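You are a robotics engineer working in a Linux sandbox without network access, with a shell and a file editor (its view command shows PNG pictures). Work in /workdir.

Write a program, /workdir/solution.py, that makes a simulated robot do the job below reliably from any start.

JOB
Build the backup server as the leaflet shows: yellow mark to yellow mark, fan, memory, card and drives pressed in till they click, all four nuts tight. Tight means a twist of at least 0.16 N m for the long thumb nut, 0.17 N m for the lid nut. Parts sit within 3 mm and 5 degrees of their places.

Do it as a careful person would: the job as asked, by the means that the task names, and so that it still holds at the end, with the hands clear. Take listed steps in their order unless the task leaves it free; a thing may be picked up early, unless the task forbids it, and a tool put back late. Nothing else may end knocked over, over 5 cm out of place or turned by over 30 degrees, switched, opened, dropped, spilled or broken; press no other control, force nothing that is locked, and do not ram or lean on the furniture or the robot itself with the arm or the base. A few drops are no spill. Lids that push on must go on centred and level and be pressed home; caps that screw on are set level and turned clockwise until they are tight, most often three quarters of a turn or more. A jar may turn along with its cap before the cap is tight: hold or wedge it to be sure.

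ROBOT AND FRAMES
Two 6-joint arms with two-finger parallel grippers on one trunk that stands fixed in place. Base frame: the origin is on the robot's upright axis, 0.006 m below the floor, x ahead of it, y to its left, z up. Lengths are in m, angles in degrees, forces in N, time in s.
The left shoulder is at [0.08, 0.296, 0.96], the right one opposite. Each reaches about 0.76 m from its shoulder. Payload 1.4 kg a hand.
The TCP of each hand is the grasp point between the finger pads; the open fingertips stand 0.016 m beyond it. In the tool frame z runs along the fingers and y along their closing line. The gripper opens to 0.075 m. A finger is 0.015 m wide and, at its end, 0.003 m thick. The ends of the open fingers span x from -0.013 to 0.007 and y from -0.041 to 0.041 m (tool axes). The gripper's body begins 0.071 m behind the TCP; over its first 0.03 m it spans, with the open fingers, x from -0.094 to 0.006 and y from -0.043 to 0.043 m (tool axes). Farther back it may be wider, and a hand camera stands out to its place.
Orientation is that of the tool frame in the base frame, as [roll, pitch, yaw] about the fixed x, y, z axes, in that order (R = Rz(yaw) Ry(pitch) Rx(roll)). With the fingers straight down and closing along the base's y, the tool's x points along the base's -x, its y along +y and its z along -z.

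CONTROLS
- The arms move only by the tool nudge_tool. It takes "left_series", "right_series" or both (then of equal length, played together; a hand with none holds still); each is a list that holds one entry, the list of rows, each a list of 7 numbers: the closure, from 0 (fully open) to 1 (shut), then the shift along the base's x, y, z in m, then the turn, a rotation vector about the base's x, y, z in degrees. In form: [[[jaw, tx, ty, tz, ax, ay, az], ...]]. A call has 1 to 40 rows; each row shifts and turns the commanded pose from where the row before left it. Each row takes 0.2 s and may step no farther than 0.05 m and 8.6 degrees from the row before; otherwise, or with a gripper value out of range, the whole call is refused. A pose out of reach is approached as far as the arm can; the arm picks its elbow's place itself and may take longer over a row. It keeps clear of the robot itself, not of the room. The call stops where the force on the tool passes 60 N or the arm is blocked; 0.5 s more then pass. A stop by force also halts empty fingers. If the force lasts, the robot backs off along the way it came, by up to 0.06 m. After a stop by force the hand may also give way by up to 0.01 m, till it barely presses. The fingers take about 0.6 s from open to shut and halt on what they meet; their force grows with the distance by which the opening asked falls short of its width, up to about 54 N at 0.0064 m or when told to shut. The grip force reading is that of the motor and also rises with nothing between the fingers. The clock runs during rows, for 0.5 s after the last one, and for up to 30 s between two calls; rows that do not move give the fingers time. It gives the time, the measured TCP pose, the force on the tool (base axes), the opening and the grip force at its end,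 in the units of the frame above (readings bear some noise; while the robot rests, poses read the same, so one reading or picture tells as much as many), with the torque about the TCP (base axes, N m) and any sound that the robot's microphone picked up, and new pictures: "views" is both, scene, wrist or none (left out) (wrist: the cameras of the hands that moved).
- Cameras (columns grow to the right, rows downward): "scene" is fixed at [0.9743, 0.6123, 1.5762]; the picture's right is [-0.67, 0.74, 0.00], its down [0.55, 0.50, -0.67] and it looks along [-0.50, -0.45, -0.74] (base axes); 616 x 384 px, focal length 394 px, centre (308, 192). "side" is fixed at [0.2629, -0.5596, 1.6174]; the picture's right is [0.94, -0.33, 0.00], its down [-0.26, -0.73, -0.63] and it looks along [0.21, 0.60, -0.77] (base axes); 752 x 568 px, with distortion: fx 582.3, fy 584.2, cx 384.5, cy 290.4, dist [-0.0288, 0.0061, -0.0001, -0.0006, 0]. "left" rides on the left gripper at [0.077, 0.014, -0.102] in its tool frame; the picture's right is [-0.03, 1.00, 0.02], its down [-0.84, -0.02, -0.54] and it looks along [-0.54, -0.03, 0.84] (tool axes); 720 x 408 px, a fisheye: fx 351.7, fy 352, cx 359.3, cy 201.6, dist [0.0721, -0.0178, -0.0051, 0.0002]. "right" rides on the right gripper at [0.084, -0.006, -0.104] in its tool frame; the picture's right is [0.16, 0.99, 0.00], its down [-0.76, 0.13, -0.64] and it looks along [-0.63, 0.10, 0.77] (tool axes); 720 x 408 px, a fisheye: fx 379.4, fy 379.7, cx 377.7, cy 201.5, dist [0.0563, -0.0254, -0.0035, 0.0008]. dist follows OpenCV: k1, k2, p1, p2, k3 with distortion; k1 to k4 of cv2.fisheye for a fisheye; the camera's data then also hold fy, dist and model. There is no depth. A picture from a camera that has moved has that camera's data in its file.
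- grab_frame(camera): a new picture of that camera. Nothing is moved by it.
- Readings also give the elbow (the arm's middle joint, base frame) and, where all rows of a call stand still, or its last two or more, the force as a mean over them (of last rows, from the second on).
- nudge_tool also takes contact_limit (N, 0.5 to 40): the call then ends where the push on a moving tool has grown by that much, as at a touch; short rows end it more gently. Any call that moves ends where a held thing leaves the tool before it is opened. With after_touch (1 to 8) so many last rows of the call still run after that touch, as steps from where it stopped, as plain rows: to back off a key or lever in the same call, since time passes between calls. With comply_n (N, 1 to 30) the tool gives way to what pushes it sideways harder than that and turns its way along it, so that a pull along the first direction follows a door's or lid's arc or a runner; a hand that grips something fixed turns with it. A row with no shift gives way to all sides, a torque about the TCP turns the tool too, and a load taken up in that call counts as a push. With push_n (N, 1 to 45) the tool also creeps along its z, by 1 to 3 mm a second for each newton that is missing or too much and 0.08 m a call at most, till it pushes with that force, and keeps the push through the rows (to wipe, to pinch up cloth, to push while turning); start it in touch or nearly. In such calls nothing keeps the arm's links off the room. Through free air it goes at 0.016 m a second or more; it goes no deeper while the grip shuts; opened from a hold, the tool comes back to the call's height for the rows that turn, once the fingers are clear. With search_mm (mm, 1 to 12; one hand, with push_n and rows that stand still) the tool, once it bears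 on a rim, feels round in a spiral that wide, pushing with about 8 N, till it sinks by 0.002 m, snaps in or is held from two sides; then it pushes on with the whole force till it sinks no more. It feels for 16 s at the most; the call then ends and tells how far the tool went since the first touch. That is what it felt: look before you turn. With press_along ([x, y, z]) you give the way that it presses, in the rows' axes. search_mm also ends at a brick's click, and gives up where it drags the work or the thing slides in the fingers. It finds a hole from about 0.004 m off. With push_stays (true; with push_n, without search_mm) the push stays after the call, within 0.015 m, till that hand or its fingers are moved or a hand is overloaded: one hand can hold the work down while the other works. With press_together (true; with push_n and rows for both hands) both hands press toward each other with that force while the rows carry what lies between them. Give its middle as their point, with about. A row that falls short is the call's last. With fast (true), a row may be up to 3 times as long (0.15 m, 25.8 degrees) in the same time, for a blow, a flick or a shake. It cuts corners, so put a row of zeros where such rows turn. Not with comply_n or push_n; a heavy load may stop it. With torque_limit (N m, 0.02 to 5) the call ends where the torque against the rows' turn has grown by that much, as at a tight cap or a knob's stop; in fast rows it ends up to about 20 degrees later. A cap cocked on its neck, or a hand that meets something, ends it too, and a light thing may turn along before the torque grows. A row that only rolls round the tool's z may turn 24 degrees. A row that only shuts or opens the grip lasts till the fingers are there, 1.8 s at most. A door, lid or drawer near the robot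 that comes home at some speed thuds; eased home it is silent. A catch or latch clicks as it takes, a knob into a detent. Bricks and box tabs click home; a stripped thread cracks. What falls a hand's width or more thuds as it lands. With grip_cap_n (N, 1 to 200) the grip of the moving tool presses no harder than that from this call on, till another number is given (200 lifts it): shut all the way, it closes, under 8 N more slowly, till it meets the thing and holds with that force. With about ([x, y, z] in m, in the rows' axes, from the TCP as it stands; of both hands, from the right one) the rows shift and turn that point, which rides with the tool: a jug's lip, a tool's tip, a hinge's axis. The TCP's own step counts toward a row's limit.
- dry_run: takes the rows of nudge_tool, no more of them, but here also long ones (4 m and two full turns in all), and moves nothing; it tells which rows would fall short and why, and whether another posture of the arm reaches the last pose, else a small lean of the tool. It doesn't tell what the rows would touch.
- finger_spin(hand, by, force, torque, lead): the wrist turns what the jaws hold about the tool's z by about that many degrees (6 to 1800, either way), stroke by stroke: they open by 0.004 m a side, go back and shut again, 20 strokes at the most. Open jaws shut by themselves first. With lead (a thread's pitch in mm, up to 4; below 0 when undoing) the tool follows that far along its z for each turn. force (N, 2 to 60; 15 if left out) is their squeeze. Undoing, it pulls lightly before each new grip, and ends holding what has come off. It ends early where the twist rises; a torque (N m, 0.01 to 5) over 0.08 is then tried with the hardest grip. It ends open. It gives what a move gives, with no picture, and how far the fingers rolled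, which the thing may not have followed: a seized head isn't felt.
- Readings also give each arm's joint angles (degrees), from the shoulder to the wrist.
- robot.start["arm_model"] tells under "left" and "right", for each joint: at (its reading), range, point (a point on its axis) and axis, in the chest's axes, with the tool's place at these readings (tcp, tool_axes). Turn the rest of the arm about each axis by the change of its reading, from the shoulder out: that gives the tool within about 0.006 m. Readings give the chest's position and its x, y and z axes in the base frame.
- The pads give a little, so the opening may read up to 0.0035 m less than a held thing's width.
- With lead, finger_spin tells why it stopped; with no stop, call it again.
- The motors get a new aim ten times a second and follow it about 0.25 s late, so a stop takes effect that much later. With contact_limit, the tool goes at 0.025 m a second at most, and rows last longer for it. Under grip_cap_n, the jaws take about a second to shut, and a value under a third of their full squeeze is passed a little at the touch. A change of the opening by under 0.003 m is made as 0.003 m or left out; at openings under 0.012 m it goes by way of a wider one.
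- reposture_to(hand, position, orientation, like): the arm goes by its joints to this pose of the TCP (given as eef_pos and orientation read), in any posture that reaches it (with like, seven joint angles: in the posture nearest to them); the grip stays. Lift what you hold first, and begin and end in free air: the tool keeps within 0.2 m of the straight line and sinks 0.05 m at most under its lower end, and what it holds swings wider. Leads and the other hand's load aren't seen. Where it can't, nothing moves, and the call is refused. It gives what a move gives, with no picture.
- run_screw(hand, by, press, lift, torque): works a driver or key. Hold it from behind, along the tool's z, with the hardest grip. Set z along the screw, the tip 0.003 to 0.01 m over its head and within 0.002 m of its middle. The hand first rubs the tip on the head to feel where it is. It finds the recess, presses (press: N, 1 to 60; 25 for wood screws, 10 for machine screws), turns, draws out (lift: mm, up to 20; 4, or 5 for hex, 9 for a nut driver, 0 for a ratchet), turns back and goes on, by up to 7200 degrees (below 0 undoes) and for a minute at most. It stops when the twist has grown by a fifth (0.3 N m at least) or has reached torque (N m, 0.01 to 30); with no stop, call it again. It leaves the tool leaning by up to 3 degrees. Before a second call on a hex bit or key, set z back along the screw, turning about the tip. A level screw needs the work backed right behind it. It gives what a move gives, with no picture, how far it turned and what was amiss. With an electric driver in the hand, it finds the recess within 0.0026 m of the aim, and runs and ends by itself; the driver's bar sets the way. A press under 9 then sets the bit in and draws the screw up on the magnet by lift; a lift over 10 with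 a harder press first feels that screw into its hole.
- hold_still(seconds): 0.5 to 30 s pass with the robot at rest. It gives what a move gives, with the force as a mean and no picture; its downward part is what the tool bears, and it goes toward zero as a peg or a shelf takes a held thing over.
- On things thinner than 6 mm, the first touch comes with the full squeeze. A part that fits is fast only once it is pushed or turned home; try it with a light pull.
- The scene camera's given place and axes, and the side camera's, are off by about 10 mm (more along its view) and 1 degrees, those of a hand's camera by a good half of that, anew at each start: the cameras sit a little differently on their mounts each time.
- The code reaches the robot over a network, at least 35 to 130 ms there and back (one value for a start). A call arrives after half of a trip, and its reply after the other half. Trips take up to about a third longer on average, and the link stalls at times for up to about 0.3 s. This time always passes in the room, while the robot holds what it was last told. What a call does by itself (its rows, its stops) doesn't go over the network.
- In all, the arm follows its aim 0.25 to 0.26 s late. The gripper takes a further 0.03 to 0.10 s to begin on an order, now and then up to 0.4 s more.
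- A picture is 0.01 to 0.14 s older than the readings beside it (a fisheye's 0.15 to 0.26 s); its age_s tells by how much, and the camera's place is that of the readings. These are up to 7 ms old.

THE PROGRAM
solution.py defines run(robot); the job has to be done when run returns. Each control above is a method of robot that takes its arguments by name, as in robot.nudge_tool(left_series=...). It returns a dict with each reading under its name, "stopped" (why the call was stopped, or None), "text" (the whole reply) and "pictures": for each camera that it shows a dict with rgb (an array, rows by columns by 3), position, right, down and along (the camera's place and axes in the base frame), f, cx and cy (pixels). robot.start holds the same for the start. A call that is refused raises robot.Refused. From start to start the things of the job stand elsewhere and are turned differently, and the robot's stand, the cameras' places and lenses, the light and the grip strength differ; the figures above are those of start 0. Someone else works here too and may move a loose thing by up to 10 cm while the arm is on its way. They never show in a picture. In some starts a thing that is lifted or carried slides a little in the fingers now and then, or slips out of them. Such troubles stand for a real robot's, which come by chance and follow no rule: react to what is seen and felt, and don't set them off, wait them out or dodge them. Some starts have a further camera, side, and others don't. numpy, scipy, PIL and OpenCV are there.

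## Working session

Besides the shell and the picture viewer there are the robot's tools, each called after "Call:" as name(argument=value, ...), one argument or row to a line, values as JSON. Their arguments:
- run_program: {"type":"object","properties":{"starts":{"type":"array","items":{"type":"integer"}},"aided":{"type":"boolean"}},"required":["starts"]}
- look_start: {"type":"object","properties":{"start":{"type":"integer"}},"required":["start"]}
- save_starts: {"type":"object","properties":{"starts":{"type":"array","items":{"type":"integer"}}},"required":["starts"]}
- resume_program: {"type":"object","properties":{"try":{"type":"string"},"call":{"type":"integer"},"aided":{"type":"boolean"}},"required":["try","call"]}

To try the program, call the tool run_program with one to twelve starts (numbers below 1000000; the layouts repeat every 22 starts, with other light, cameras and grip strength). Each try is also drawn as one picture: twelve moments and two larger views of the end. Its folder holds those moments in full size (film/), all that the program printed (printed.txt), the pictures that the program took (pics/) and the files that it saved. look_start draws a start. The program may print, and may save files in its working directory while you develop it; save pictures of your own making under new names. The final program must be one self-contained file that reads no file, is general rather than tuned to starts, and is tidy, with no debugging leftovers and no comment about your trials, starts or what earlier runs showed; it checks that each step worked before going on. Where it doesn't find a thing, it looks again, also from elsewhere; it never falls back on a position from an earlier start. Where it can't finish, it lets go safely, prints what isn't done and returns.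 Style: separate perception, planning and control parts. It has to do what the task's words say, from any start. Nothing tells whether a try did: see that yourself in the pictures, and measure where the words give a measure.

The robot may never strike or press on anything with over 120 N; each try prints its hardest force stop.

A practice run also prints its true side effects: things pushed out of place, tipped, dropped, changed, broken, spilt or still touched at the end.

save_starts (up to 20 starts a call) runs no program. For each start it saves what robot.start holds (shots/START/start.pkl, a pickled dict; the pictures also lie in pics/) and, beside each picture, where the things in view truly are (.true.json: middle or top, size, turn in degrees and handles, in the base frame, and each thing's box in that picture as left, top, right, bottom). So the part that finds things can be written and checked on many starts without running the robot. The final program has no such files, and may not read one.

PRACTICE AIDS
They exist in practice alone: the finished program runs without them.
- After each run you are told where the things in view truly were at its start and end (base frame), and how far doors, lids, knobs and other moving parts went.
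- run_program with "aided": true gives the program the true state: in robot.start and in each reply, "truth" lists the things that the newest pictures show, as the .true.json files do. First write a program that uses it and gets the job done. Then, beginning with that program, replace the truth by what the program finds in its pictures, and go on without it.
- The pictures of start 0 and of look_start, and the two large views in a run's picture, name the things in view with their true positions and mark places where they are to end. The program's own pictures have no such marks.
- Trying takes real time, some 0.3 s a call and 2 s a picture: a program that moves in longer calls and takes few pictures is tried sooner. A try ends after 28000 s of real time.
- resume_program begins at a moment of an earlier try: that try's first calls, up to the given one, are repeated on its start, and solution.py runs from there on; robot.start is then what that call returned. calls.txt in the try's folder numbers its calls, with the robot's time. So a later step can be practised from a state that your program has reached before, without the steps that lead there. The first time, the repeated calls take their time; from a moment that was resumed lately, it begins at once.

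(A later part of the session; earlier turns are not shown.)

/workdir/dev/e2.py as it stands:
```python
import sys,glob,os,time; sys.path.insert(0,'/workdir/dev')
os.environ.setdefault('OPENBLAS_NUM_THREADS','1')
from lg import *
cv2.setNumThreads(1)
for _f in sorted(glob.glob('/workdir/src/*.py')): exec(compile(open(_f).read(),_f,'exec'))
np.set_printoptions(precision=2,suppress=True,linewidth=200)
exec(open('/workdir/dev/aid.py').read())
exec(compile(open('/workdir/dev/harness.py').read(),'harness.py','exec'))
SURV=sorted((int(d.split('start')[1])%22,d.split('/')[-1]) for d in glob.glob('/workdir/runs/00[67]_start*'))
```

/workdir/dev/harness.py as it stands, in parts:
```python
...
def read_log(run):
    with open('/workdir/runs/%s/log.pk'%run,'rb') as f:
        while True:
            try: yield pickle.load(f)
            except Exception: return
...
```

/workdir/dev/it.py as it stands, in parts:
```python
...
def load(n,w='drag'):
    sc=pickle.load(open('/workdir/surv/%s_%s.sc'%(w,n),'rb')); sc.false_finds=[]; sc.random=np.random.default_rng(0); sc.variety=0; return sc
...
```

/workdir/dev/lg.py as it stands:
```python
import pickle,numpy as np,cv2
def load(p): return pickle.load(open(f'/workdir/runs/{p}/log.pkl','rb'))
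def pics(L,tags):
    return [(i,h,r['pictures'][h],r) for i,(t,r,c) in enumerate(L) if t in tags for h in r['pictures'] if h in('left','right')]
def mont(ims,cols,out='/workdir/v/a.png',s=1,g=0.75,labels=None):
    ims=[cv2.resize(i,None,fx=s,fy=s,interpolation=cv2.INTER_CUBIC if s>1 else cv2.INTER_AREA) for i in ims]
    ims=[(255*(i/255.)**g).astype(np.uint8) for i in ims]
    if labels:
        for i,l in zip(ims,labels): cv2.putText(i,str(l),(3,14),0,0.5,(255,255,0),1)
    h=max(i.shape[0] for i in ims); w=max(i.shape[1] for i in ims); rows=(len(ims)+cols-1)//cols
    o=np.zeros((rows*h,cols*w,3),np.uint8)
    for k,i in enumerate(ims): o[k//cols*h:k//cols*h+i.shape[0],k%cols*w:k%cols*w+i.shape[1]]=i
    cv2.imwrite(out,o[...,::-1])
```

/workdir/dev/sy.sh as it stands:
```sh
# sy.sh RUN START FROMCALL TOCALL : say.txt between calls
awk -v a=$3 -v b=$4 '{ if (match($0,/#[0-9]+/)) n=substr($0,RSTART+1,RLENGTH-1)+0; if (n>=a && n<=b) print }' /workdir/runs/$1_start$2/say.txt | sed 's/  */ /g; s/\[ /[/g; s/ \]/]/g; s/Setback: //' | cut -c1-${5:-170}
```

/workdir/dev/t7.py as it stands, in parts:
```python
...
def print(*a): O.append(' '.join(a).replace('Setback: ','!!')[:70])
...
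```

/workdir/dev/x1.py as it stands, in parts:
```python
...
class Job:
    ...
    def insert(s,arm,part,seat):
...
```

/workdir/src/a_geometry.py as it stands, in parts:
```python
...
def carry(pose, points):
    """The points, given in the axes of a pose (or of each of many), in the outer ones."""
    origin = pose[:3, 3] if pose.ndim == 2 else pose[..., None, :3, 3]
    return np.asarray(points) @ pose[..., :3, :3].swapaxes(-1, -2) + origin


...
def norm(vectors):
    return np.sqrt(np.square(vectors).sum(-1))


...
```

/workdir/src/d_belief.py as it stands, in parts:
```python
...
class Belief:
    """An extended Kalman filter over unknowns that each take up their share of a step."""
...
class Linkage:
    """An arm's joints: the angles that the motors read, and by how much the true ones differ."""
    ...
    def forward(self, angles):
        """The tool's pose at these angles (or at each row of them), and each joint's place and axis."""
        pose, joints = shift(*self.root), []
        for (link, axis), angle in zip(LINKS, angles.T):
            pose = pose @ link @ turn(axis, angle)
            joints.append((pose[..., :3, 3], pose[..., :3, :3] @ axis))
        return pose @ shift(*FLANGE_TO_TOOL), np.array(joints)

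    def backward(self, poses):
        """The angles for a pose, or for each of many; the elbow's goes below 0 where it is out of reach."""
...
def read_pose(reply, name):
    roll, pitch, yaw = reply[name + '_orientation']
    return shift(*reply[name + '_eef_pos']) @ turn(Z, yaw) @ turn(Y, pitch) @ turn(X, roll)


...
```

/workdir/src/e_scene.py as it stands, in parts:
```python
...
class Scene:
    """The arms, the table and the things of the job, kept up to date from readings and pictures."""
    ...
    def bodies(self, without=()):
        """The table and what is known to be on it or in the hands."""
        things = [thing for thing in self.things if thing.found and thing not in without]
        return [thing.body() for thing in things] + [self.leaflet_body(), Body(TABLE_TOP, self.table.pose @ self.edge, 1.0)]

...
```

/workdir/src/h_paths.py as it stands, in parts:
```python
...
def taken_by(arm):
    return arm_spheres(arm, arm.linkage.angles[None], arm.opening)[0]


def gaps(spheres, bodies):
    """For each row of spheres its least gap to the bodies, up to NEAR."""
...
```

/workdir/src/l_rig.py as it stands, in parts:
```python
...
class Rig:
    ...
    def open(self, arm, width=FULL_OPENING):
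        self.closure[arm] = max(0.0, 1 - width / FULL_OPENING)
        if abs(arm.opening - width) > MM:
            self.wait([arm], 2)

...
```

```bash
cd /workdir/dev; sh sy.sh 017 73 496 580 200; sh sy.sh 017 87 646 720 200
```

```text
 #496 look r:frame 0.70/239 d2.1 r:sink 0.93/152 d0.7 r:nut 0.97/116 d0.7
* => nut est 0.3 -0.4 0.3 true [-0.3 -0.2 -0.1 62. 0.] click False
== checkpoint p3 call 496 t 858.1 cpu 91
* STEP 4 processor fan
* pick #496 fan r(lean 50 off 4 wedge 0) slant 35
 #498 look r:board 0.97/30 d0.5 r:fan 0.78/223 d3.2
 #502 look r:fan 0.76/214 d1.6
 miss [-0.1 -1.3 0.2 -0.1 0.1 0.1]
 width 52.1/53.0 50.5
 #510 look r:fan 0.71/211 d3.1
 in hand [-1.2 0.3 -3.4 0.7 -0.1 0.6]
 vantage True el 23 d 0.25 apart 78 cpu 0.1
== checkpoint ov4 call 512 t 891.9 cpu 93
 #513 look r:frame 0.77/157 d1.6 l:frame 0.75/246 d2.1 r:sink 0.97/130 d0.5 l:sink 0.97/176 d0.7 r:fan 0.77/196 d2.7 l:fan 0.61/85 d2.2
 was [-1.7 -0.3 30.1] est [-2.8 -0.1 31. 0.7 0.6 2.1] true [-1.8 0.6 29.6 2. 1.]
 #516 look r:frame 0.81/163 d0.2 l:frame 0.73/265 d0.7 r:sink 0.87/133 d0.2 l:sink 0.99/134 d0.3 r:fan 0.74/197 d0.6 l:fan 0.54/47 d1.6
 was [-0.2 -0.5 11.7] est [-0.4 -0.9 11.6 -0. 0.1 -0.3] true [0.1 -0.3 11.6 0. 0.]
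 #517 look r:frame 0.83/162 d0.1 l:frame 0.75/265 d0.5 r:sink 0.84/132 d0.1 l:sink 0.99/134 d0.3 r:fan 0.71/195 d1.4 l:fan 0.71/47 d0.7
 was [-0.4 -0.9 11.6] est [-0.2 -1. 11.7 0. 0.1 -0.3] true [0.1 -0.3 11.6 0. 0.]
 #522 look r:frame 0.77/159 d1.1 l:frame 0.73/259 d0.3 r:sink 0.81/97 d0.1 l:sink 0.97/126 d1.2 r:fan 0.81/196 d2.1 l:fan 0.49/50 d1.9
 was [-0.6 1.3 6.9] est [-1.7 2.7 6.6 0.2 0.2 0.2] true [-0.8 1.5 6.9 0. 0.]
 #526 look r:frame 0.81/166 d0.2 l:frame 0.71/261 d0.3 r:sink 0.87/98 d2.2 l:sink 0.98/124 d2.1 r:fan 0.78/199 d0.2 l:fan 0.57/52 d1.5
 was [-0. -0.2 6.6] est [-0.9 -0.9 6.8 -0.3 0.2 0.7] true [0.2 -1.3 6.9 0. 0.]
 #531 look r:frame 0.78/166 d1.1 l:frame 0.71/261 d0.3 r:sink 0.85/99 d0.9 l:sink 0.99/129 d1.6 r:fan 0.81/205 d0.1 l:fan 0.51/51 d1.2
 was [-0.2 -0.1 7.7] est [1.2 1.3 7.6 -0.2 -0.3 -0.1] true [2. 0.6 7.8 0. 0.]
 strokes 20 z 5.5 5.4 5.3 5.9 5.6 5.7 5.6 5.1 5.4 5.2 5.6 5.1 5.5 4.9 5.3 5.4 4.4 2.8 2.1 2.1
 #557 look r:frame 0.77/188 d2.6 l:frame 0.75/257 d0.2 r:sink 0.84/103 d0.6 l:sink 0.99/128 d1.1 r:fan 0.74/202 d1.2 l:fan 0.76/49 d1.4
 was [-5.5 -0.7 2.1] est [-5.1 0.6 3.7 0.2 1. 0.6] true [-3.6 -0.4 4.1 1. 1.]
 #559 look r:frame 0.80/166 d2.5 l:frame 0.73/263 d0.1 r:sink 0.97/112 d0.4 l:sink 0.99/111 d1.5 r:fan 0.78/197 d0.6 l:fan 0.68/32 d0.2
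 was [-1.7 -5.2 12.7] est [-2.9 -6.5 11.2 -1.1 0.3 1.3] true [-1.6 -7. 10.7 1. 1.]
 #563 look r:frame 0.78/160 d1.0 l:frame 0.75/263 d0.2 r:sink 0.94/151 d0.4 l:sink 0.99/137 d0.7 r:fan 0.75/199 d0.2 l:fan 0.80/52 d4.2
 was [-0.6 0.1 13.8] est [-0.8 -0.4 14.2 -0.2 0. 0.2] true [0.2 -1.3 13.5 0. 0.]
 #564 look r:frame 0.78/169 d0.1 l:frame 0.75/264 d0.2 r:sink 0.93/151 d0.3 l:sink 0.99/137 d0.7 r:fan 0.83/185 d1.1 l:fan 0.78/51 d4.7
 was [-0.8 -0.4 14.2] est [-0.9 -0.4 14.1 0.1 -0. 0.2] true [0.2 -1.3 13.5 0. 0.]
 #569 look r:frame 0.79/168 d0.7 l:frame 0.74/260 d0.2 r:sink 0.93/96 d0.3 l:sink 0.96/127 d1.3 r:fan 0.87/200 d0.2
 was [-0.5 0.6 6.8] est [-0.6 0.8 6.6 -0.2 0.1 -0.1] true [0.1 -0.3 6.9 0. 0.]
 #572 look r:frame 0.83/169 d0.2 l:frame 0.73/261 d0.2 r:sink 0.93/94 d0.3 l:sink 0.98/128 d1.2 r:fan 0.83/197 d3.2 l:fan 0.58/52 d2.4
 was [0. 0.3 6.8] est [0.3 0.6 6.5 0.8 0.1 0.1] true [1.1 -0.3 6.9 0. 0.]
 strokes 21 z 5.8 5.9 5.5 5.9 5.2 5.5 5.4 5.3 5.6 5.7 6.1 5.3 5.9 5.1 5.4 5.3 5.3 3.4 2.6 2.1 2.3
* pick #646 fan r(lean 20 off 2 wedge 0) slant 19
 #649 look r:board 0.99/77 d3.1 r:fan 0.76/186 d0.9
 #655 look r:fan 0.77/186 d2.0
 miss [0.6 -0.2 0.4 -0.2 -0.1 -0.]
 width 51.6/52.0 53.1
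 #663 look r:fan 0.78/179 d1.0
 in hand [0.8 0.3 -0.9 0.1 -0.1 0.]
 #665 nudge_tool None | the left forearm leant on something, up to 12 N
 vantage True el 24 d 0.25 apart 114 cpu 0.1
== checkpoint ov4 call 665 t 1117.8 cpu 107
 #666 nudge_tool None | the left forearm leant on something, up to 11 N
 #666 look r:frame 0.52/201 d3.3 l:frame 0.68/260 d4.9 r:sink 0.95/77 d8.4 l:sink 0.84/170 d5.7 r:fan 0.71/166 d2.7 l:fan 0.81/192 d5.7
 was [-6.5 6.2 21.6] est [-12.8 7.4 26.2 -0.5 0.2 -0.3] true [9.8 -6.1 28.7 89. 2.]
 #667 nudge_tool None | the left forearm leant on something, up to 10 N
 #668 nudge_tool None | the left forearm leant on something, up to 8 N
 #668 look r:frame 0.55/210 d1.9 l:frame 0.69/269 d2.0 r:sink 1.00/38 d5.7 l:sink 0.74/144 d4.0 r:fan 0.63/182 d4.6 l:fan 0.64/180 d3.4
 was [-0.1 -1.3 12.8] est [-1.5 -0.9 14.1 -0.5 -1.1 -0.8] true [-1.9 2.1 16.4 89. 1.]
 #669 nudge_tool None | the left forearm leant on something, up to 7 N
 #669 look r:frame 0.54/207 d1.1 l:frame 0.71/268 d1.4 r:sink 0.97/39 d3.3 l:sink 0.73/146 d2.9 r:fan 0.61/175 d4.6 l:fan 0.55/182 d3.4
 was [-1.5 -0.9 14.1] est [-1.3 -0.9 13.9 -1. -2.1 -0.7] true [-1.9 2.1 16.4 89. 1.]
 #670 nudge_tool None | the left forearm leant on something, up to 9 N
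 #671 nudge_tool None | the left forearm leant on something, up to 8 N
 #672 nudge_tool None | the left forearm leant on something, up to 6 N
 #673 nudge_tool None | the left forearm leant on something, up to 6 N
 #674 nudge_tool None | the left forearm leant on something, up to 5 N
 #674 look r:frame 0.67/192 d2.3 l:frame 0.67/260 d1.2 r:sink 0.87/52 d2.9 l:sink 0.82/134 d3.2 l:fan 0.72/173 d11.4
 was [-0.7 0.1 4.4] est [3.2 -1.2 6. 0.6 2.3 -0.3] true [-1.9 2.1 5.9 90. 3.]
 #675 nudge_tool None | the left forearm leant on something, up to 7 N
 #676 nudge_tool None | the left forearm leant on something, up to 7 N
 #677 nudge_tool None | the left forearm leant on something, up to 7 N
 #678 nudge_tool None | the left forearm leant on something, up to 6 N
 #678 look r:frame 0.60/202 d2.1 l:frame 0.71/258 d0.8 r:sink 0.81/67 d2.9 l:sink 0.80/125 d3.3 l:fan 0.68/159 d1.3
 was [0. 0.4 6.2] est [1.8 2.5 7.7 -0.3 -0.2 1.1] true [0.1 -1.6 7.8 91. 1.]
 #679 nudge_tool None | the left forearm leant on something, up to 6 N
 #680 nudge_tool None | the left forearm leant on something, up to 5 N
 #681 nudge_tool None | the left forearm leant on something, up to 5 N
 #682 nudge_tool None | the left forearm leant on something, up to 5 N
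 #683 nudge_tool None | the left forearm leant on something, up to 4 N
 #683 look r:frame 0.63/190 d0.7 l:frame 0.69/262 d0.8 r:sink 0.94/64 d2.2 l:sink 0.83/125 d2.6 r:fan 0.37/168 d6.2 l:fan 0.67/172 d3.4
 was [-0.6 0.6 5.9] est [-5.9 0.7 3.9 -0.2 -0.6 0.] true [2.9 0.4 6.9 90. 1.]
 #684 nudge_tool None | the left forearm leant on something, up to 7 N
 #685 nudge_tool None | the left forearm leant on something, up to 6 N
 #686 nudge_tool None | the left forearm leant on something, up to 6 N
 #687 nudge_tool None | the left forearm leant on something, up to 5 N
 #688 nudge_tool None | the left forearm leant on something, up to 5 N
 #689 nudge_tool None | the left forearm leant on something, up to 6 N
 #690 nudge_tool None | the left forearm leant on something, up to 6 N
 #691 nudge_tool None | the left forearm leant on something, up to 6 N
 #692 nudge_tool None | the left forearm leant on something, up to 5 N
 strokes 4 z 0.7 1.1 0.9 0.7
 #693 nudge_tool None | the left forearm leant on something, up to 4 N
 #693 look r:frame 0.67/201 d1.7 l:frame 0.69/262 d0.9 r:sink 0.75/53 d2.0 l:sink 0.76/128 d1.6 l:fan 0.79/174 d3.8
 was [1.4 -1.9 0.7] est [3. -2.2 3.4 -0.7 0.4 0.] true [-3.8 3. 4.1 90. 0.]
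 #694 nudge_tool None | the left forearm leant on something, up to 7 N
 #695 look r:frame 0.61/200 d1.1 l:frame 0.72/263 d0.7 r:sink 0.82/49 d3.4 l:sink 0.83/135 d3.7 r:fan 0.55/169 d3.2 l:fan 0.66/161 d1.6
 was [2. -1. 12.] est [-1.4 -0.8 10.5 -0.8 0.3 0.3] true [-1.9 2.1 12.6 90. 1.]
 #696 look r:frame 0.65/204 d1.1 l:frame 0.72/263 d0.6 r:sink 0.77/48 d3.7 l:sink 0.67/115 d4.6 r:fan 0.48/167 d2.9 l:fan 0.65/176 d1.4
 was [-1.4 -0.8 10.5] est [-1.7 -0.7 10.5 -0.8 0.3 -0.9] true [-1.9 2.1 12.6 90. 1.]
 #699 look r:frame 0.62/207 d1.2 l:frame 0.74/258 d0.5 r:sink 0.89/45 d3.3 l:sink 0.90/123 d3.7 l:fan 0.68/150 d1.4
 was [0. 0.1 5.9] est [0.4 0.9 6.5 -0. 0.3 2.] true [-2.8 0.2 8.8 91. 1.]
 #704 look r:frame 0.55/205 d1.0 l:frame 0.72/260 d0.5 r:sink 0.76/41 d2.0 l:sink 0.82/132 d1.2 r:fan 0.46/165 d1.3 l:fan 0.78/168 d1.6
 was [0.6 -0.1 7.8] est [0.7 -0. 8.4 -0.2 -0.1 -0.1] true [-3.8 1.1 10.7 89. 1.]
 strokes 5 z 1.0 -1.5 -2.7 -2.5 -2.2
 #711 look r:frame 0.65/196 d1.8 l:frame 0.70/262 d0.5 r:sink 0.83/78 d1.6 l:sink 0.89/139 d1.6 r:fan 0.60/142 d3.2 l:fan 0.51/144 d3.1
 was [-4. 0.8 -2.2] est [-3.2 0.2 -1.6 -0.8 -0.4 -0.2] true [1. 0.3 1.2 89. 1.]
 #712 nudge_tool None | the left forearm leant on something, up to 5 N
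 #713 look r:frame 0.81/206 d5.1 l:frame 0.66/270 d1.5 r:sink 0.95/42 d2.4 l:sink 0.78/169 d1.0 r:fan 0.75/165 d2.7 l:fan 0.76/188 d2.3
 was [-3.4 -0.2 18.9] est [-2.7 0.5 20.7 0.1 0. -0.7] true [1.9 0.3 20.2 89. 1.]
 #715 nudge_tool None | the left forearm leant on something, up to 5 N
 #716 nudge_tool None | the left forearm leant on something, up to 4 N
 #716 look r:frame 0.81/209 d2.4 l:frame 0.69/270 d0.2 r:sink 0.86/52 d0.6 l:sink 0.89/127 d0.7 r:fan 0.51/165 d0.0 l:fan 0.75/174 d2.4
 was [-0.2 -1.3 11.] est [0.2 -2.1 12.5 -0. 0. 0.1] true [-0. 2.1 12.6 90. 1.]
 #717 look r:frame 0.81/208 d0.3 l:frame 0.71/270 d0.1 r:sink 0.85/52 d0.3 l:sink 0.90/129 d0.5 r:fan 0.46/163 d0.6 l:fan 0.69/173 d2.2
 was [0.2 -2.1 12.5] est [-0. -2.2 12.6 -0. 0.1 0.2] true [-0. 2.1 12.6 90. 1.]
 #719 nudge_tool None | the left forearm leant on something, up to 4 N
```

```bash
cd /workdir/dev; cat om.py; python om.py 017 73:531l 73:557l 87:666l 87:666r 70:750l 70:750r 2>&1 | tail -3; for s in 66 70 71 73 74 81 85 87; do echo $s $(grep nudge_tool ../runs/017_start$s/say.txt | sed 's/.*| //; s/[0-9.]\+/N/g' | cut -c1-60 | sort | uniq -c | sort -rn | head -8| tr -s ' ' | tr '\n' ';'); done; ls ../runs/017_start70/o_7[0-9][0-9]* | xargs -n1 basename | tr '\n' ' '
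```

```text
# om.py RUN start:call[lr][:crop] ... montage of overlays
import sys,cv2,glob,os
from lg import mont
run=sys.argv[1]; ims=[]; L=[]
s=float(os.environ.get('S',0.36)); cols=int(os.environ.get('C',3))
for a in sys.argv[2:]:
    p=a.split(':'); 
    f=f'/workdir/runs/{run}_start{p[0]}/o_{p[1]}.jpg' if p[1][0]!='f' else sorted(glob.glob(f'/workdir/runs/{run}_start{p[0]}/film/*'))[int(p[1][1:])]
    im=cv2.imread(f)[...,::-1]
    if len(p)>2:
        x0,y0,x1,y1=[float(v) for v in p[2].split(',')]; h,w=im.shape[:2]; im=im[int(y0*h):int(y1*h),int(x0*w):int(x1*w)]
    k=1440*s/im.shape[1]; im=cv2.resize(im,None,fx=k,fy=k,interpolation=cv2.INTER_AREA if k<1 else cv2.INTER_CUBIC)
    ims.append(im); L.append(':'.join(p[:2]))
if os.path.exists('/workdir/v/a.png'): os.remove('/workdir/v/a.png')
mont(ims,cols,labels=L)
66
70 1 heard: snap;
71 5 heard: snap; 1 ;
73 6 heard: snap;
74 6 heard: snap;
81 6 heard: snap; 5 ;
85 5 heard: snap; 2 the left forearm leant on something, up to N N;
87 58 the left forearm leant on something, up to N N; 6 heard: snap; 3 ; 2 right hand out of reach, approached as far as the arm can: r; 1 heard: thud;
o_704r.jpg o_707l.jpg o_707r.jpg o_709l.jpg o_709r.jpg o_710l.jpg o_710r.jpg o_712l.jpg o_712r.jpg o_719l.jpg o_719r.jpg o_721l.jpg o_721r.jpg o_725l.jpg o_725r.jpg o_726l.jpg o_726r.jpg o_731l.jpg o_731r.jpg o_736l.jpg o_736r.jpg o_742l.jpg o_742r.jpg o_744l.jpg o_744r.jpg o_745l.jpg o_745r.jpg o_750l.jpg o_750r.jpg o_757l.jpg o_757r.jpg o_759l.jpg o_759r.jpg o_762l.jpg o_762r.jpg o_763l.jpg o_763r.jpg o_768l.jpg o_768r.jpg o_773l.jpg o_773r.jpg o_780l.jpg o_780r.jpg o_785r.jpg o_788l.jpg o_788r.jpg o_792l.jpg o_792r.jpg o_793l.jpg o_793r.jpg o_798l.jpg o_798r.jpg 
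```

View /workdir/v/a.png

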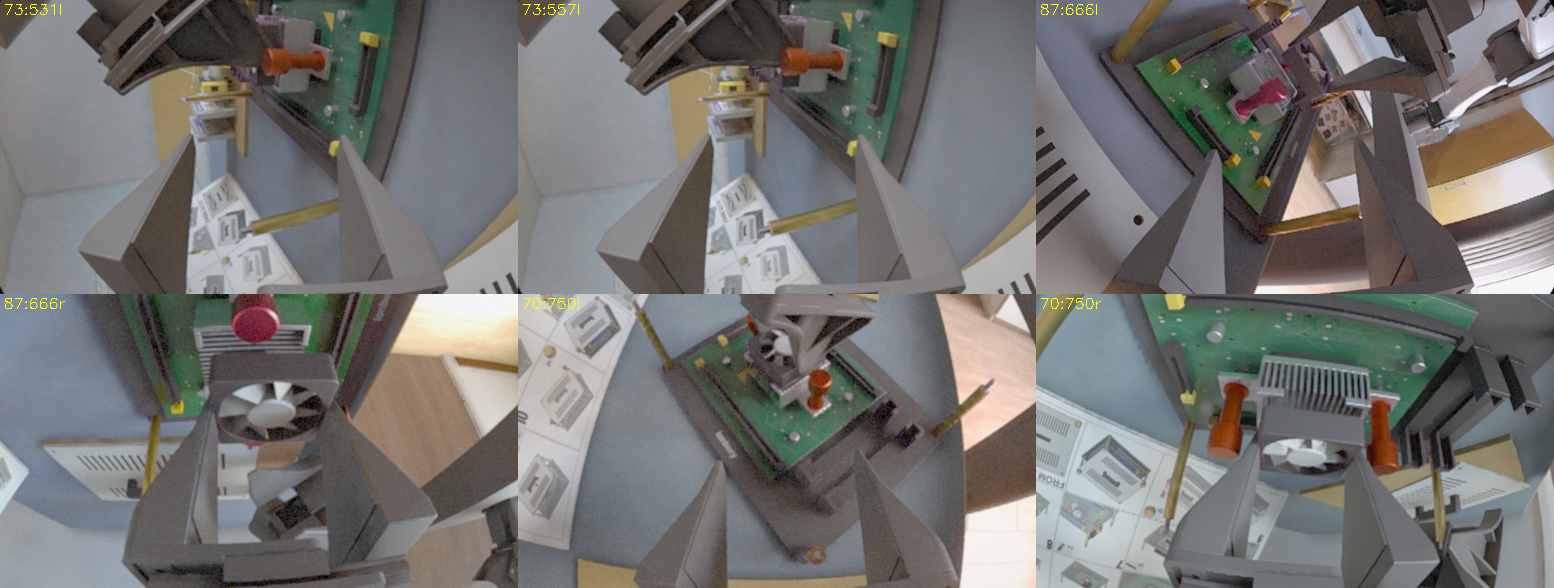

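```bash
cd /workdir/dev; sh sy.sh 017 70 700 800 200 | grep -v '#'; sh sy.sh 017 73 580 700 200 | grep -A2 strokes | grep -v -e '#' -e '^--'; sh sy.sh 017 81 554 658 200 | grep -A2 strokes | grep -v -e '#' -e '^--'
```

```text
 in hand [-1.5 0.5 -1.2 0.2 -1.1 0.1]
 vantage True el 50 d 0.25 apart 86 cpu 0.2
== checkpoint ov4 call 706 t 1312.9 cpu 115
 was [0.9 1. 25.4] est [2.9 2.3 31.1 0.8 0.2 1.6] true [2.6 3.3 32.9 0. 1.]
 was [-0.3 -0.7 12.3] est [0.4 -1.2 13.7 -0.4 0.2 0.2] true [-0.4 0.7 15. -1. 1.]
 was [0.4 -1.2 13.7] est [0.5 -1.2 13.8 -0.4 0.2 0.1] true [-0.4 0.7 15. -1. 1.]
 was [0.3 -0. 5.6] est [0.4 -0.2 5.9 -0.1 0. 0.1] true [0.3 1.4 7. -1. 0.]
 strokes 5 z 2.1 1.7 1.1 0.9 0.4
 was [2. -0.4 0.4] est [-0.7 -0.8 3.2 -0.2 0. -0.1] true [-1.8 0.8 4. -1. 0.]
 was [-1.5 3.8 6.8] est [-0.1 4.2 5.6 1.3 -0.2 -0.3] true [-0.8 5.7 7. -1. 1.]
 was [0.2 -0.4 13.1] est [-0.8 -0.2 14.4 -0.2 0.2 0.2] true [-1.1 1.5 16. -1. 0.]
 was [-0.8 -0.2 14.4] est [-0.8 -0.3 14.4 -0.2 0.2 0.2] true [-1.1 1.5 16. -1. 0.]
 was [0.2 -1.9 8.2] est [-0.8 -1.8 9.1 -0.2 0. -0.1] true [-1.2 0.1 10. -1. 0.]
 was [-0.4 -0.4 6.3] est [0.5 -0.5 7.1 0.1 0.3 -0.] true [-0.4 0.7 8. -1. 0.]
 strokes 4 z 1.9 1.1 1.0 0.5
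 was [0.1 1.4 0.5] est [0.6 1.1 3.4 -0. 0.2 0.1] true [-0.3 2.1 5. -1. 0.]
 was [-0.5 0.6 18.6] est [-0.2 0.9 17.9 0.2 0.3 0.1] true [-0.3 2.1 18.9 -1. 0.]
 was [-0.2 0.9 17.9] est [-0.2 0.9 17.9 0.1 0.3 0.1] true [-0.3 2.1 18.9 -1. 0.]
 was [-0.3 -0. 6.1] est [0.6 -0.3 8.1 -0.1 0. 0.2] true [-0.4 0.7 9. -1. 0.]
 strokes 5 z 1.7 1.6 0.8 0.4 0.9
 was [2.3 -0.4 0.9] est [0.5 -0.3 3.3 -0.1 0.1 0.1] true [-0.4 0.7 4. -1. 0.]
 was [0.4 2.8 8.4] est [1.1 3.1 7.2 1.2 -0.1 0.1] true [0.5 4.2 8. -1. 1.]
 was [-0.6 0.5 10.8] est [0.8 0.2 11.4 0.3 -0.1 -0.2] true [0.3 1.4 13. -1. 0.]
 was [0.8 0.2 11.4] est [0.8 0.2 11.4 0.3 -0.1 -0.2] true [0.3 1.4 13. -1. 0.]
 was [-0.4 -0.9 9.1] est [0.3 -1. 10.6 -0.3 0.2 0.1] true [0.2 -0. 12. -1. 0.]
 was [0.1 -0.1 5.] est [-0.7 0.3 5.8 0.2 -0.1 -0.1] true [-1.1 1.5 7. -1. 0.]
 strokes 5 z 1.9 1.7 1.2 0.7 1.0
 was [0.6 -0. 1.] est [-0.9 -0.3 3.4 -0.2 0.2 0.1] true [-1.8 0.8 5. -1. 1.]
!! the processor fan does not go into its seat.
 vantage True el 22 d 0.28 apart 94 cpu 0.1
== checkpoint ov4 call 787 t 1416.0 cpu 130
 was [-0.8 -0.5 28.4] est [-0.9 1.1 30.6 -0.2 0.4 0.3] true [-1.8 0.8 31.9 -1. 1.]
 was [-0.3 1. 10.5] est [-0.4 1. 13.2 -0.1 0.3 -0.2] true [-1.1 1.5 14. -1. 1.]
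 was [-0.4 1. 13.2] est [-0.4 1. 13.2 -0.2 0.3 -0.2] true [-1.1 1.5 14. -1. 1.]
 was [1. 0.6 3.7] est [1. -1.1 4.8 0.2 -0.1 0.1] true [1. 0.6 6. -1. 0.]
 strokes 20 z 5.6 5.6 5.3 5.7 5.5 5.5 5.4 5.6 6.0 5.7 5.7 5.2 5.8 5.1 5.3 5.7 5.4 3.0 2.2 2.5
 was [-4.8 -1.2 2.5] est [-4.6 0.6 4. 0.3 0.6 0.4] true [-3.6 -0.4 4.1 0. 1.]
 strokes 18 z 5.7 5.8 5.7 5.3 5.4 5.5 5.6 5.5 5.5 5.7 5.8 5.3 5.8 5.3 5.4 5.6 5.1 3.4
 was [-6.5 -0.9 3.4] est [-5.9 -0. 3.9 -0.1 0.7 0.4] true [-4.6 -1.4 4.1 0. 1.]
 strokes 18 z 5.7 5.6 5.5 5.8 5.4 5.9 5.4 5.2 5.6 5.2 5.6 5.0 5.7 5.6 5.5 6.0 5.3 4.0
 strokes 20 z 6.6 6.6 6.3 6.9 6.7 6.7 6.5 6.4 5.9 5.9 6.2 6.1 6.3 3.4 3.2 2.9 2.9 3.0 3.3 3.3
 was [0.1 0.2 3.3] est [1.7 0.7 4.3 -1.2 -5. 0.8] true [0.2 2.1 5. 91. 9.]
 strokes 4 z 1.1 0.7 0.3 0.1
 was [-0.1 -0.7 0.1] est [0.9 -0.1 1.3 -0.1 -0. -0.1] true [0.1 1. 2.9 90. 3.]
```

```bash
cd /workdir/dev; grep -n leant ../runs/017_start85/say.txt | cut -c1-100; grep -h "leant" ../runs/017_start87/say.txt | awk '{print $1}' | tr '\n' ' '; cat > tmp.py <<'EOF'
from e2 import *
for f in '87/sc_666','87/sc_693':
    sc=pickle.load(open('/workdir/runs/017_start%s.pkl'%f,'rb'))
    a,b=[taken_by(x) for x in sc.arms]
    d=norm(a[:,None,:3]-b[:,:3])-a[:,None,3]-b[:,3]
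    for i in np.argsort(d.min(1))[:3]: j=d[i].argmin(); print(f,len(a)-i,len(b)-j,d[i,j].round(3),(a[i]*1e3).round(),(b[j]*1e3).round())
    print([x.linkage.angles for x in sc.arms])
    print('links',a[-7:].round(3).tolist(), d[-7:].min(1), [gaps(a[None,-7:],[bd])[0].round(3) for bd in sc.bodies()[-2:]+[TRUNK]])
    print('links r',(b[-7:]*1e3).round().tolist())
EOF
python tmp.py; cat ../src/d_belief.py | sed -n 110,260p
```

```text
532:   #1129 nudge_tool None | the left forearm leant on something, up to 4 N
533:   #1130 nudge_tool None | the left forearm leant on something, up to 4 N
#665 #666 #667 #668 #669 #670 #671 #672 #673 #674 #675 #676 #677 #678 #679 #680 #681 #682 #683 #684 #685 #686 #687 #688 #689 #690 #691 #692 #693 #694 #712 #715 #716 #719 #721 #729 #734 #735 #736 #737 #738 #739 #740 #741 #742 #743 #744 #745 #746 #747 #748 #750 #751 #752 #753 #754 #755 #756 87/sc_666 157 129 0.081 [397. 207. 867.   0.] [403. 139. 935.  16.]
87/sc_666 182 128 0.082 [396. 207. 866.   0.] [386. 139. 935.  16.]
87/sc_666 158 129 0.082 [397. 212. 870.   0.] [403. 139. 935.  16.]
[array([  17.1 ,   52.86,   97.91,   72.8 ,   74.29, -107.05]), array([ 46.24,  60.21,  33.26,  74.52, -12.97, -44.97])]
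links [[0.279, 0.37, 1.12, 0.045], [0.301, 0.377, 1.076, 0.045], [0.324, 0.385, 1.031, 0.045], [0.346, 0.392, 0.987, 0.045], [0.369, 0.399, 0.942, 0.045], [0.392, 0.407, 0.898, 0.045], [0.368, 0.399, 0.871, 0.058]] [0.24 0.23 0.21 0.2  0.2  0.21 0.19] [np.float64(0.025), np.float64(0.025), np.float64(0.025)]
links r [[232.0, -122.0, 1093.0, 45.0], [267.0, -85.0, 1089.0, 45.0], [302.0, -49.0, 1085.0, 45.0], [337.0, -13.0, 1081.0, 45.0], [372.0, 23.0, 1077.0, 45.0], [407.0, 59.0, 1072.0, 45.0], [413.0, 66.0, 1036.0, 58.0]]
87/sc_693 157 128 0.056 [397. 207. 867.   0.] [394. 149. 910.  16.]
87/sc_693 182 128 0.057 [395. 207. 865.   0.] [394. 149. 910.  16.]
87/sc_693 163 128 0.058 [398. 207. 864.   0.] [394. 149. 910.  16.]
[array([  17.08,   52.87,   97.93,   72.58,   74.25, -107.02]), array([ 46.29,  65.03,  29.93,  71.65, -13.19, -45.55])]
links [[0.279, 0.37, 1.12, 0.045], [0.301, 0.377, 1.076, 0.045], [0.324, 0.384, 1.031, 0.045], [0.346, 0.392, 0.987, 0.045], [0.369, 0.399, 0.942, 0.045], [0.391, 0.406, 0.898, 0.045], [0.367, 0.398, 0.87, 0.058]] [0.24 0.23 0.21 0.2  0.19 0.2  0.18] [np.float64(0.025), np.float64(0.025), np.float64(0.025)]
links r [[239.0, -114.0, 1073.0, 45.0], [274.0, -78.0, 1068.0, 45.0], [309.0, -42.0, 1062.0, 45.0], [344.0, -6.0, 1057.0, 45.0], [378.0, 31.0, 1051.0, 45.0], [413.0, 67.0, 1045.0, 45.0], [420.0, 74.0, 1010.0, 58.0]]

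UPPER_ARM, FOREARM, WRIST = 0.264, float(np.hypot(0.245, 0.06)), 0.074
LINKS = (shift(), Z), (shift(0.02), Y), (shift(z=UPPER_ARM), Y), (shift(z=FOREARM), Y), (shift(z=WRIST), X), (shift(), Z)
FLANGE_TO_TOOL = np.array([0.044, 0, 0.1662])
JOINT_LOW = np.array([-69, -60, 8, -74, -88, -117.5])
JOINT_HIGH = np.array([69, 115, 150, 101.5, 88, 117.5])


class Linkage:
    """An arm's joints: the angles that the motors read, and by how much the true ones differ."""

    def __init__(self, belief, side):
        self.belief = belief
        self.root = np.array([0.06, 0.3 * side, 0.9599])
        self.offsets = Numbers(belief, np.zeros(6), [1.2, 1.5, 1.5, 2.5, 2.5, 2.5])
        self.sag = Numbers(belief, np.zeros(6), [0, 1.5, 1.5, 2, 2, 2])
        self.read(np.zeros(6))

    def read(self, angles):
        self.angles = angles
        self.levers = self.weight_levers(angles)
        self.known = None, None

    def forward(self, angles):
        """The tool's pose at these angles (or at each row of them), and each joint's place and axis."""
        pose, joints = shift(*self.root), []
        for (link, axis), angle in zip(LINKS, angles.T):
            pose = pose @ link @ turn(axis, angle)
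            joints.append((pose[..., :3, 3], pose[..., :3, :3] @ axis))
        return pose @ shift(*FLANGE_TO_TOOL), np.array(joints)

    def backward(self, poses):
        """The angles for a pose, or for each of many; the elbow's goes below 0 where it is out of reach."""
        axes = poses[..., :3, :3]
        x, y, z = np.moveaxis(poses[..., :3, 3] - axes @ FLANGE_TO_TOOL - self.root, -1, 0)
        swing = np.arctan2(y, x)
        outward = np.cos(swing) * axes[..., 0, 2] + np.sin(swing) * axes[..., 1, 2]
        sideways = np.cos(swing)[..., None] * axes[..., 1, :] - np.sin(swing)[..., None] * axes[..., 0, :]
        pitch = np.arctan2(outward, axes[..., 2, 2]) % (2 * np.pi)
        out, up = np.hypot(x, y) - 0.02 - WRIST * np.sin(pitch), z - WRIST * np.cos(pitch)
        cosine = (out ** 2 + up ** 2 - UPPER_ARM ** 2 - FOREARM ** 2) / (2 * UPPER_ARM * FOREARM)
        elbow = np.arccos(np.clip(cosine, -1, 1))
        shoulder = np.arctan2(out, up) - np.arctan2(FOREARM * np.sin(elbow), UPPER_ARM + FOREARM * np.cos(elbow))
        return np.degrees(np.stack([swing, shoulder, elbow - np.maximum(cosine - 1, 0), pitch - shoulder - elbow,
                                    -np.arcsin(np.clip(sideways[..., 2], -1, 1)),
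                                    np.arctan2(sideways[..., 0], sideways[..., 1])], -1))

    @staticmethod
    def weight_levers(angles):
        """The lever (m) of the hand's weight about each joint, less its usual one."""
        _, shoulder, elbow, wrist, lean, roll = np.moveaxis(np.radians(angles), -1, 0)
        hand = (WRIST + 0.08 * np.cos(lean)) * np.sin(shoulder + elbow + wrist)
        forearm = FOREARM * np.sin(shoulder + elbow) + 0.6 * hand
        whole = UPPER_ARM * np.sin(shoulder) + 0.7 * forearm
        return np.stack([0 * roll, whole - 0.35, forearm - 0.25, hand, -0.08 * np.sin(lean), 0 * roll], -1)

    def angles_for(self, poses):
        """The readings at which the tool truly has these poses."""
        angles = self.backward(poses) - self.offsets.values
        return angles - self.sag.values * self.weight_levers(angles)

    def pose_at(self, angles):
        return self.forward(angles + self.offsets.values + self.sag.values * self.weight_levers(angles))[0]

    def chain(self):
        angles = self.angles + self.offsets.values + self.sag.values * self.levers
        if not np.array_equal(angles, self.known[0]):
            self.known = angles, self.forward(angles)
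        return self.known[1]

    @property
    def pose(self):
        return self.chain()[0]

    def twists(self, point):
        """How a point riding on the tool shifts and turns for a degree of each joint."""
        places, axes = self.chain()[1].swapaxes(0, 1)
        return np.radians(np.c_[np.cross(axes, point - places), axes].T)

    def slopes(self, point):
        slopes = np.zeros((6, len(self.belief)))
        slopes[:, self.offsets.slots] = self.twists(point)
        slopes[:, self.sag.slots] = slopes[:, self.offsets.slots] * self.levers
        return slopes


def read_pose(reply, name):
    roll, pitch, yaw = reply[name + '_orientation']
    return shift(*reply[name + '_eef_pos']) @ turn(Z, yaw) @ turn(Y, pitch) @ turn(X, roll)


class Arm:
    """One arm: its linkage, the tool with its play, and the camera on it."""

    PLAY = np.array([0.16, 0.07, 0.07, 0.12, 0.14, 0.14])

    def __init__(self, belief, name, start):
        self.belief, self.name = belief, name
        self.side = 1 if name == 'left' else -1
        self.linkage = Linkage(belief, self.side)
        self.tool = Node(belief, self.linkage, np.eye(4), doubt(0, 0))
        picture, camera = start['pictures'][name], np.eye(4)
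        u, _, v = np.linalg.svd(np.array([picture['right'], picture['down'], picture['along']]).T)
        camera[:3, :3], camera[:3, 3] = u @ v, picture['position']
        mount = inverse(read_pose(start, name)) @ camera
        self.camera = Node(belief, self.tool, mount, step_axes(mount) @ doubt((4, 4, 8), 0.5) @ step_axes(mount).T)
        self.reading, self.load = np.eye(4), None
        self.read(start)

    def read(self, reply):
        """Takes new readings. The farther the arm has gone, the less is left known of its play."""
        reading = read_pose(reply, self.name)
        step = step_between(self.reading, reading)
        self.reading, self.opening = reading, reply[self.name + '_grip_width']
        self.force, self.torque = np.array(reply[self.name + '_ft_force']), np.array(reply[self.name + '_wrist_torque'])
        self.linkage.read(self.linkage.backward(reading))
        travel = norm(step[:3]) + 0.15 * norm(step[3:])
        kept = np.exp(-travel / 0.06)
        twists = step_axes(self.linkage.pose).T @ self.linkage.twists(reading[:3, 3]) * self.PLAY
        fresh = (1 - kept ** 2) * (twists @ twists.T + doubt(0.4, 0)) + min(1, travel / MM) * doubt(0.25, 0.1)
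        self.belief.restate(self.tool.slots, kept * np.eye(len(self.belief))[self.tool.slots], fresh)
        self.tool.local = stepped(np.eye(4), kept * step_between(np.eye(4), self.tool.local))

    def body(self):
        return Body(hand_model(self.side, round(self.opening / MM)), self.tool.pose, 1.0)


class Thing(Node):
    """A thing on the table, in a hand or in the server."""

    def __init__(self, belief, kind, size):
        super().__init__(belief, None, np.eye(4), doubt(0, 0))
        self.kind, self.size = kind, size

    @property
    def found(self):
        return self.parent is not None

    @property
    def scale(self):
        return self.size.values[0]

    @property
    def middle(self):
        return carry(self.pose, self.kind.model.middle * self.scale)

    def body(self):
        return Body(self.kind.model, self.pose, self.scale)
```

```bash
cd /workdir/dev; cat > tmp.py <<'EOF'
from e2 import *
R=[]
for run in sorted(glob.glob('/workdir/runs/01[4567]_start*')):
    run=run.split('/')[-1]; sc=None
    for n,(name,kw,r) in enumerate(read_log(run)):
        if sc is None: sc=Scene(r)
        for a in sc.arms:
            q=a.linkage.backward(read_pose(r,a.name)); m=re.search('the %s (.*) leant on (.*?), up to (\\d+)'%a.name,r['text'])
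            R.append((run,n,a.name,q,m and m.groups(),a.camera.local))
pickle.dump(R,open('/tmp/q.pkl','wb'))
last=None
for run,n,a,q,m,c in R:
    if m and (last is None or abs(q-last).max()>4): print(run,n,a,q.round(),m); last=q
EOF
time python tmp.py
```

```text
017_start85 1129 left [ 52.  21.  79. 100.  -1. -22.] ('forearm', 'something', '4')
017_start87 665 left [  17.   53.   98.   73.   74. -107.] ('forearm', 'something', '12')
017_start87 756 left [  16.   48.  100.   77.   75. -107.] ('forearm', 'something', '5')
real	0m8.006s
user	0m5.323s
sys	0m2.239s
```

```bash
cd /workdir/dev; cat > tmp.py <<'EOF'
from e2 import *
R=pickle.load(open('/tmp/q.pkl','rb'))
L=Linkage(Belief(),1)
Q=np.array([r[3] for r in R]); C=np.array([r[5] for r in R]); ev=np.array([bool(r[4]) for r in R]); left=np.array([r[2]=='left' for r in R])
P,J=L.forward(Q); e,w=J[2,0],J[3,0]
def dist(p):
    t=np.clip(((p-e)*(w-e)).sum(-1)/FOREARM**2,0,1); return norm(p-e-t[:,None]*(w-e))
cam=(P@C)[:,:3,3]
for nm,p in ('cam',cam),('body+',carry(P,[(-.094,.043,-.101)])[:,0]),('body-',carry(P,[(-.094,-.043,-.101)])[:,0]):
    d=dist(p); print(nm,'events',d[ev][[0,3,-1]].round(3),'others',np.percentile(d[~ev],[0,.1,1,5]).round(3))
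print('pitch>95',(Q[:,3]>95).sum(),'>99.5',(Q[:,3]>99.5).sum(), 'lean>70',(abs(Q[:,4])>70).sum(), 'left swing>50',(Q[left,0]>50).sum(), (Q[left,0]>45).sum())
k=(abs(Q[:,4])>55)&(Q[:,3]>50); print(np.unique((Q[k,3:]/10).round(),axis=0).T)
print('wrist at events',w[ev][[0,3,-1]].round(3))
k=left&(w[:,2]<.93); print(np.unique((w[k]/.04).round()*4,axis=0).T)
EOF
python tmp.py; ls ../runs/017_start87/film ../runs/017_start87/pics | head -30
```

```text
cam events [0.12 0.1  0.1 ] others [0.08 0.1  0.11 0.12]
body+ events [0.15 0.15 0.14] others [0.09 0.11 0.12 0.13]
body- events [0.15 0.16 0.16] others [0.09 0.1  0.1  0.12]
pitch>95 1651 >99.5 260 lean>70 485 left swing>50 67 70
[[  5.   5.   5.   5.   5.   5.   5.   5.   5.   5.   6.   6.   6.   6.   6.   6.   6.   6.   6.   6.   7.   7.   7.   7.   7.   7.   7.   7.   7.   7.   7.   7.   7.   7.   8.   8.   8.   8.   8.
    8.   8.   8.   8.   8.   8.   8.   8.   8.   8.   8.   8.   8.   8.   8.   9.   9.   9.   9.   9.   9.   9.   9.   9.   9.   9.   9.   9.   9.   9.   9.  10.  10.  10.  10.  10.  10.  10.  10.]
 [ -6.  -6.  -6.   6.   6.   6.   6.   6.   6.   7.  -6.  -6.  -6.   6.   6.   6.   6.   7.   7.   7.  -7.  -6.  -6.  -6.  -6.  -6.   6.   6.   6.   6.   6.   6.   7.   7.  -7.  -7.  -6.  -6.   6.
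    6.   6.   6.   6.   6.   6.   6.   6.   6.   7.   7.   7.   7.   7.   7.  -9.  -7.  -7.   6.   6.   6.   6.   6.   6.   6.   6.   6.   6.   7.   7.   7.  -6.   6.   6.   6.   7.   7.   7.   7.]
 [ -1.   7.   8.  -9.  -8.  -3.  -1.   0.   2.  -0.   7.   8.   9.  -9.  -3.  -1.   7.  -4.  -3.  -0.   1.   2.   6.   7.   8.   9.  -8.  -4.  -2.  -1.  -0.   2. -11.  -3.   9.  10.   6.   7. -11.
  -10.  -7.  -5.  -4.  -2.  -1.   3.   4.   7. -11.  -8.   0.   1.   2.   3.  -1.   8.   9.  -9.  -7.  -6.  -5.  -1.   0.   1.   2.   3.   4. -10.   1.   4.  -6.  -7.  -6.   4.  -2.  -1.   2.   4.]]
wrist at events [[0.28 0.59 1.16]
 [0.4  0.4  0.9 ]
 [0.4  0.4  0.92]]
[[24. 24. 28. 36. 40. 40. 40. 44. 44. 56. 56.]
 [-4. 28. -4. 44. 36. 40. 40. 24. 40. 24. 28.]
 [92. 92. 92. 92. 92. 88. 92. 92. 88. 92. 92.]]
../runs/017_start87/film:
00_0s.png
01_82s.png
02_138s.png
03_245s.png
04_394s.png
05_614s.png
06_893s.png
07_1101s.png
08_1367s.png
09_1771s.png
10_2178s.png
11_2671s.png

../runs/017_start87/pics:
000_left.json
000_left.png
000_right.json
000_right.png
000_scene.json
000_scene.png
000_side.json
000_side.png
002_left.json
002_left.png
002_right.json
002_right.png
005_left.json
005_left.png
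005_right.json
```

```bash
cd /workdir/dev; python - <<'EOF'
from lg import *
import glob
r=lambda f:cv2.imread('/workdir/runs/'+f)[...,::-1].copy()
ims=[r('017_start87/film/07_1101s.png'),r('017_start87/pics/000_side.png'),r('017_start85/pics/000_scene.png')]
ims=[cv2.resize(i,None,fx=400/i.shape[0],fy=400/i.shape[0],interpolation=cv2.INTER_AREA) for i in ims]
mont(ims,3)
EOF
grep -n -i "leant" ../runs/017_start87/calls.txt | head -2; python - <<'EOF'
import sys; sys.path.insert(0,'/workdir/dev')
from e2 import *
for n,(name,kw,r) in enumerate(read_log('017_start87')):
    if n==666: print(r['text']); break
EOF
```

```text
t: 1118.6
left_eef_pos: [0.4056, 0.227, 0.8334]
left_orientation: [102.8, -27.7, 0.1]
left_ft_force: [1.5, 1.9, 3.0]
left_mean force: [1.14, 2.13, 2.83]
left_wrist_torque: [0.0, 0.13, -0.03]
left_grip_width: 0.0751
left_gripper_force: 0.1
left_joint angles: [-17.1, 52.9, 0.0, 111.6, 59.2, 15.8, 106.9]
left_elbow: [0.2799, 0.3679, 1.119]
right_eef_pos: [0.4153, 0.0811, 0.8317]
right_orientation: [179.5, 17.6, -87.5]
right_ft_force: [-3.1, -3.4, 0.4]
right_mean force: [-3.16, -3.77, -0.4]
right_wrist_torque: [-0.01, 0.02, 0.01]
right_grip_width: 0.0516
right_gripper_force: 53.0
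right_joint angles: [46.2, 60.2, 0.0, 47.1, 60.7, 77.0, -45.0]
right_elbow: [0.232, -0.12, 1.091]
left joints allow a turn about the tool's z of: [230.0, -10.0]
right joints allow a turn about the tool's z of: [170.0, -70.0]
the left forearm leant on something, up to 11 N
chest position: [-0.0001, -0.0001, 0.9601]
chest axes: [[1.0, 0.0, 0.0002], [0.0, 1.0, 0.0001], [-0.0002, -0.0001, 1.0]]
```

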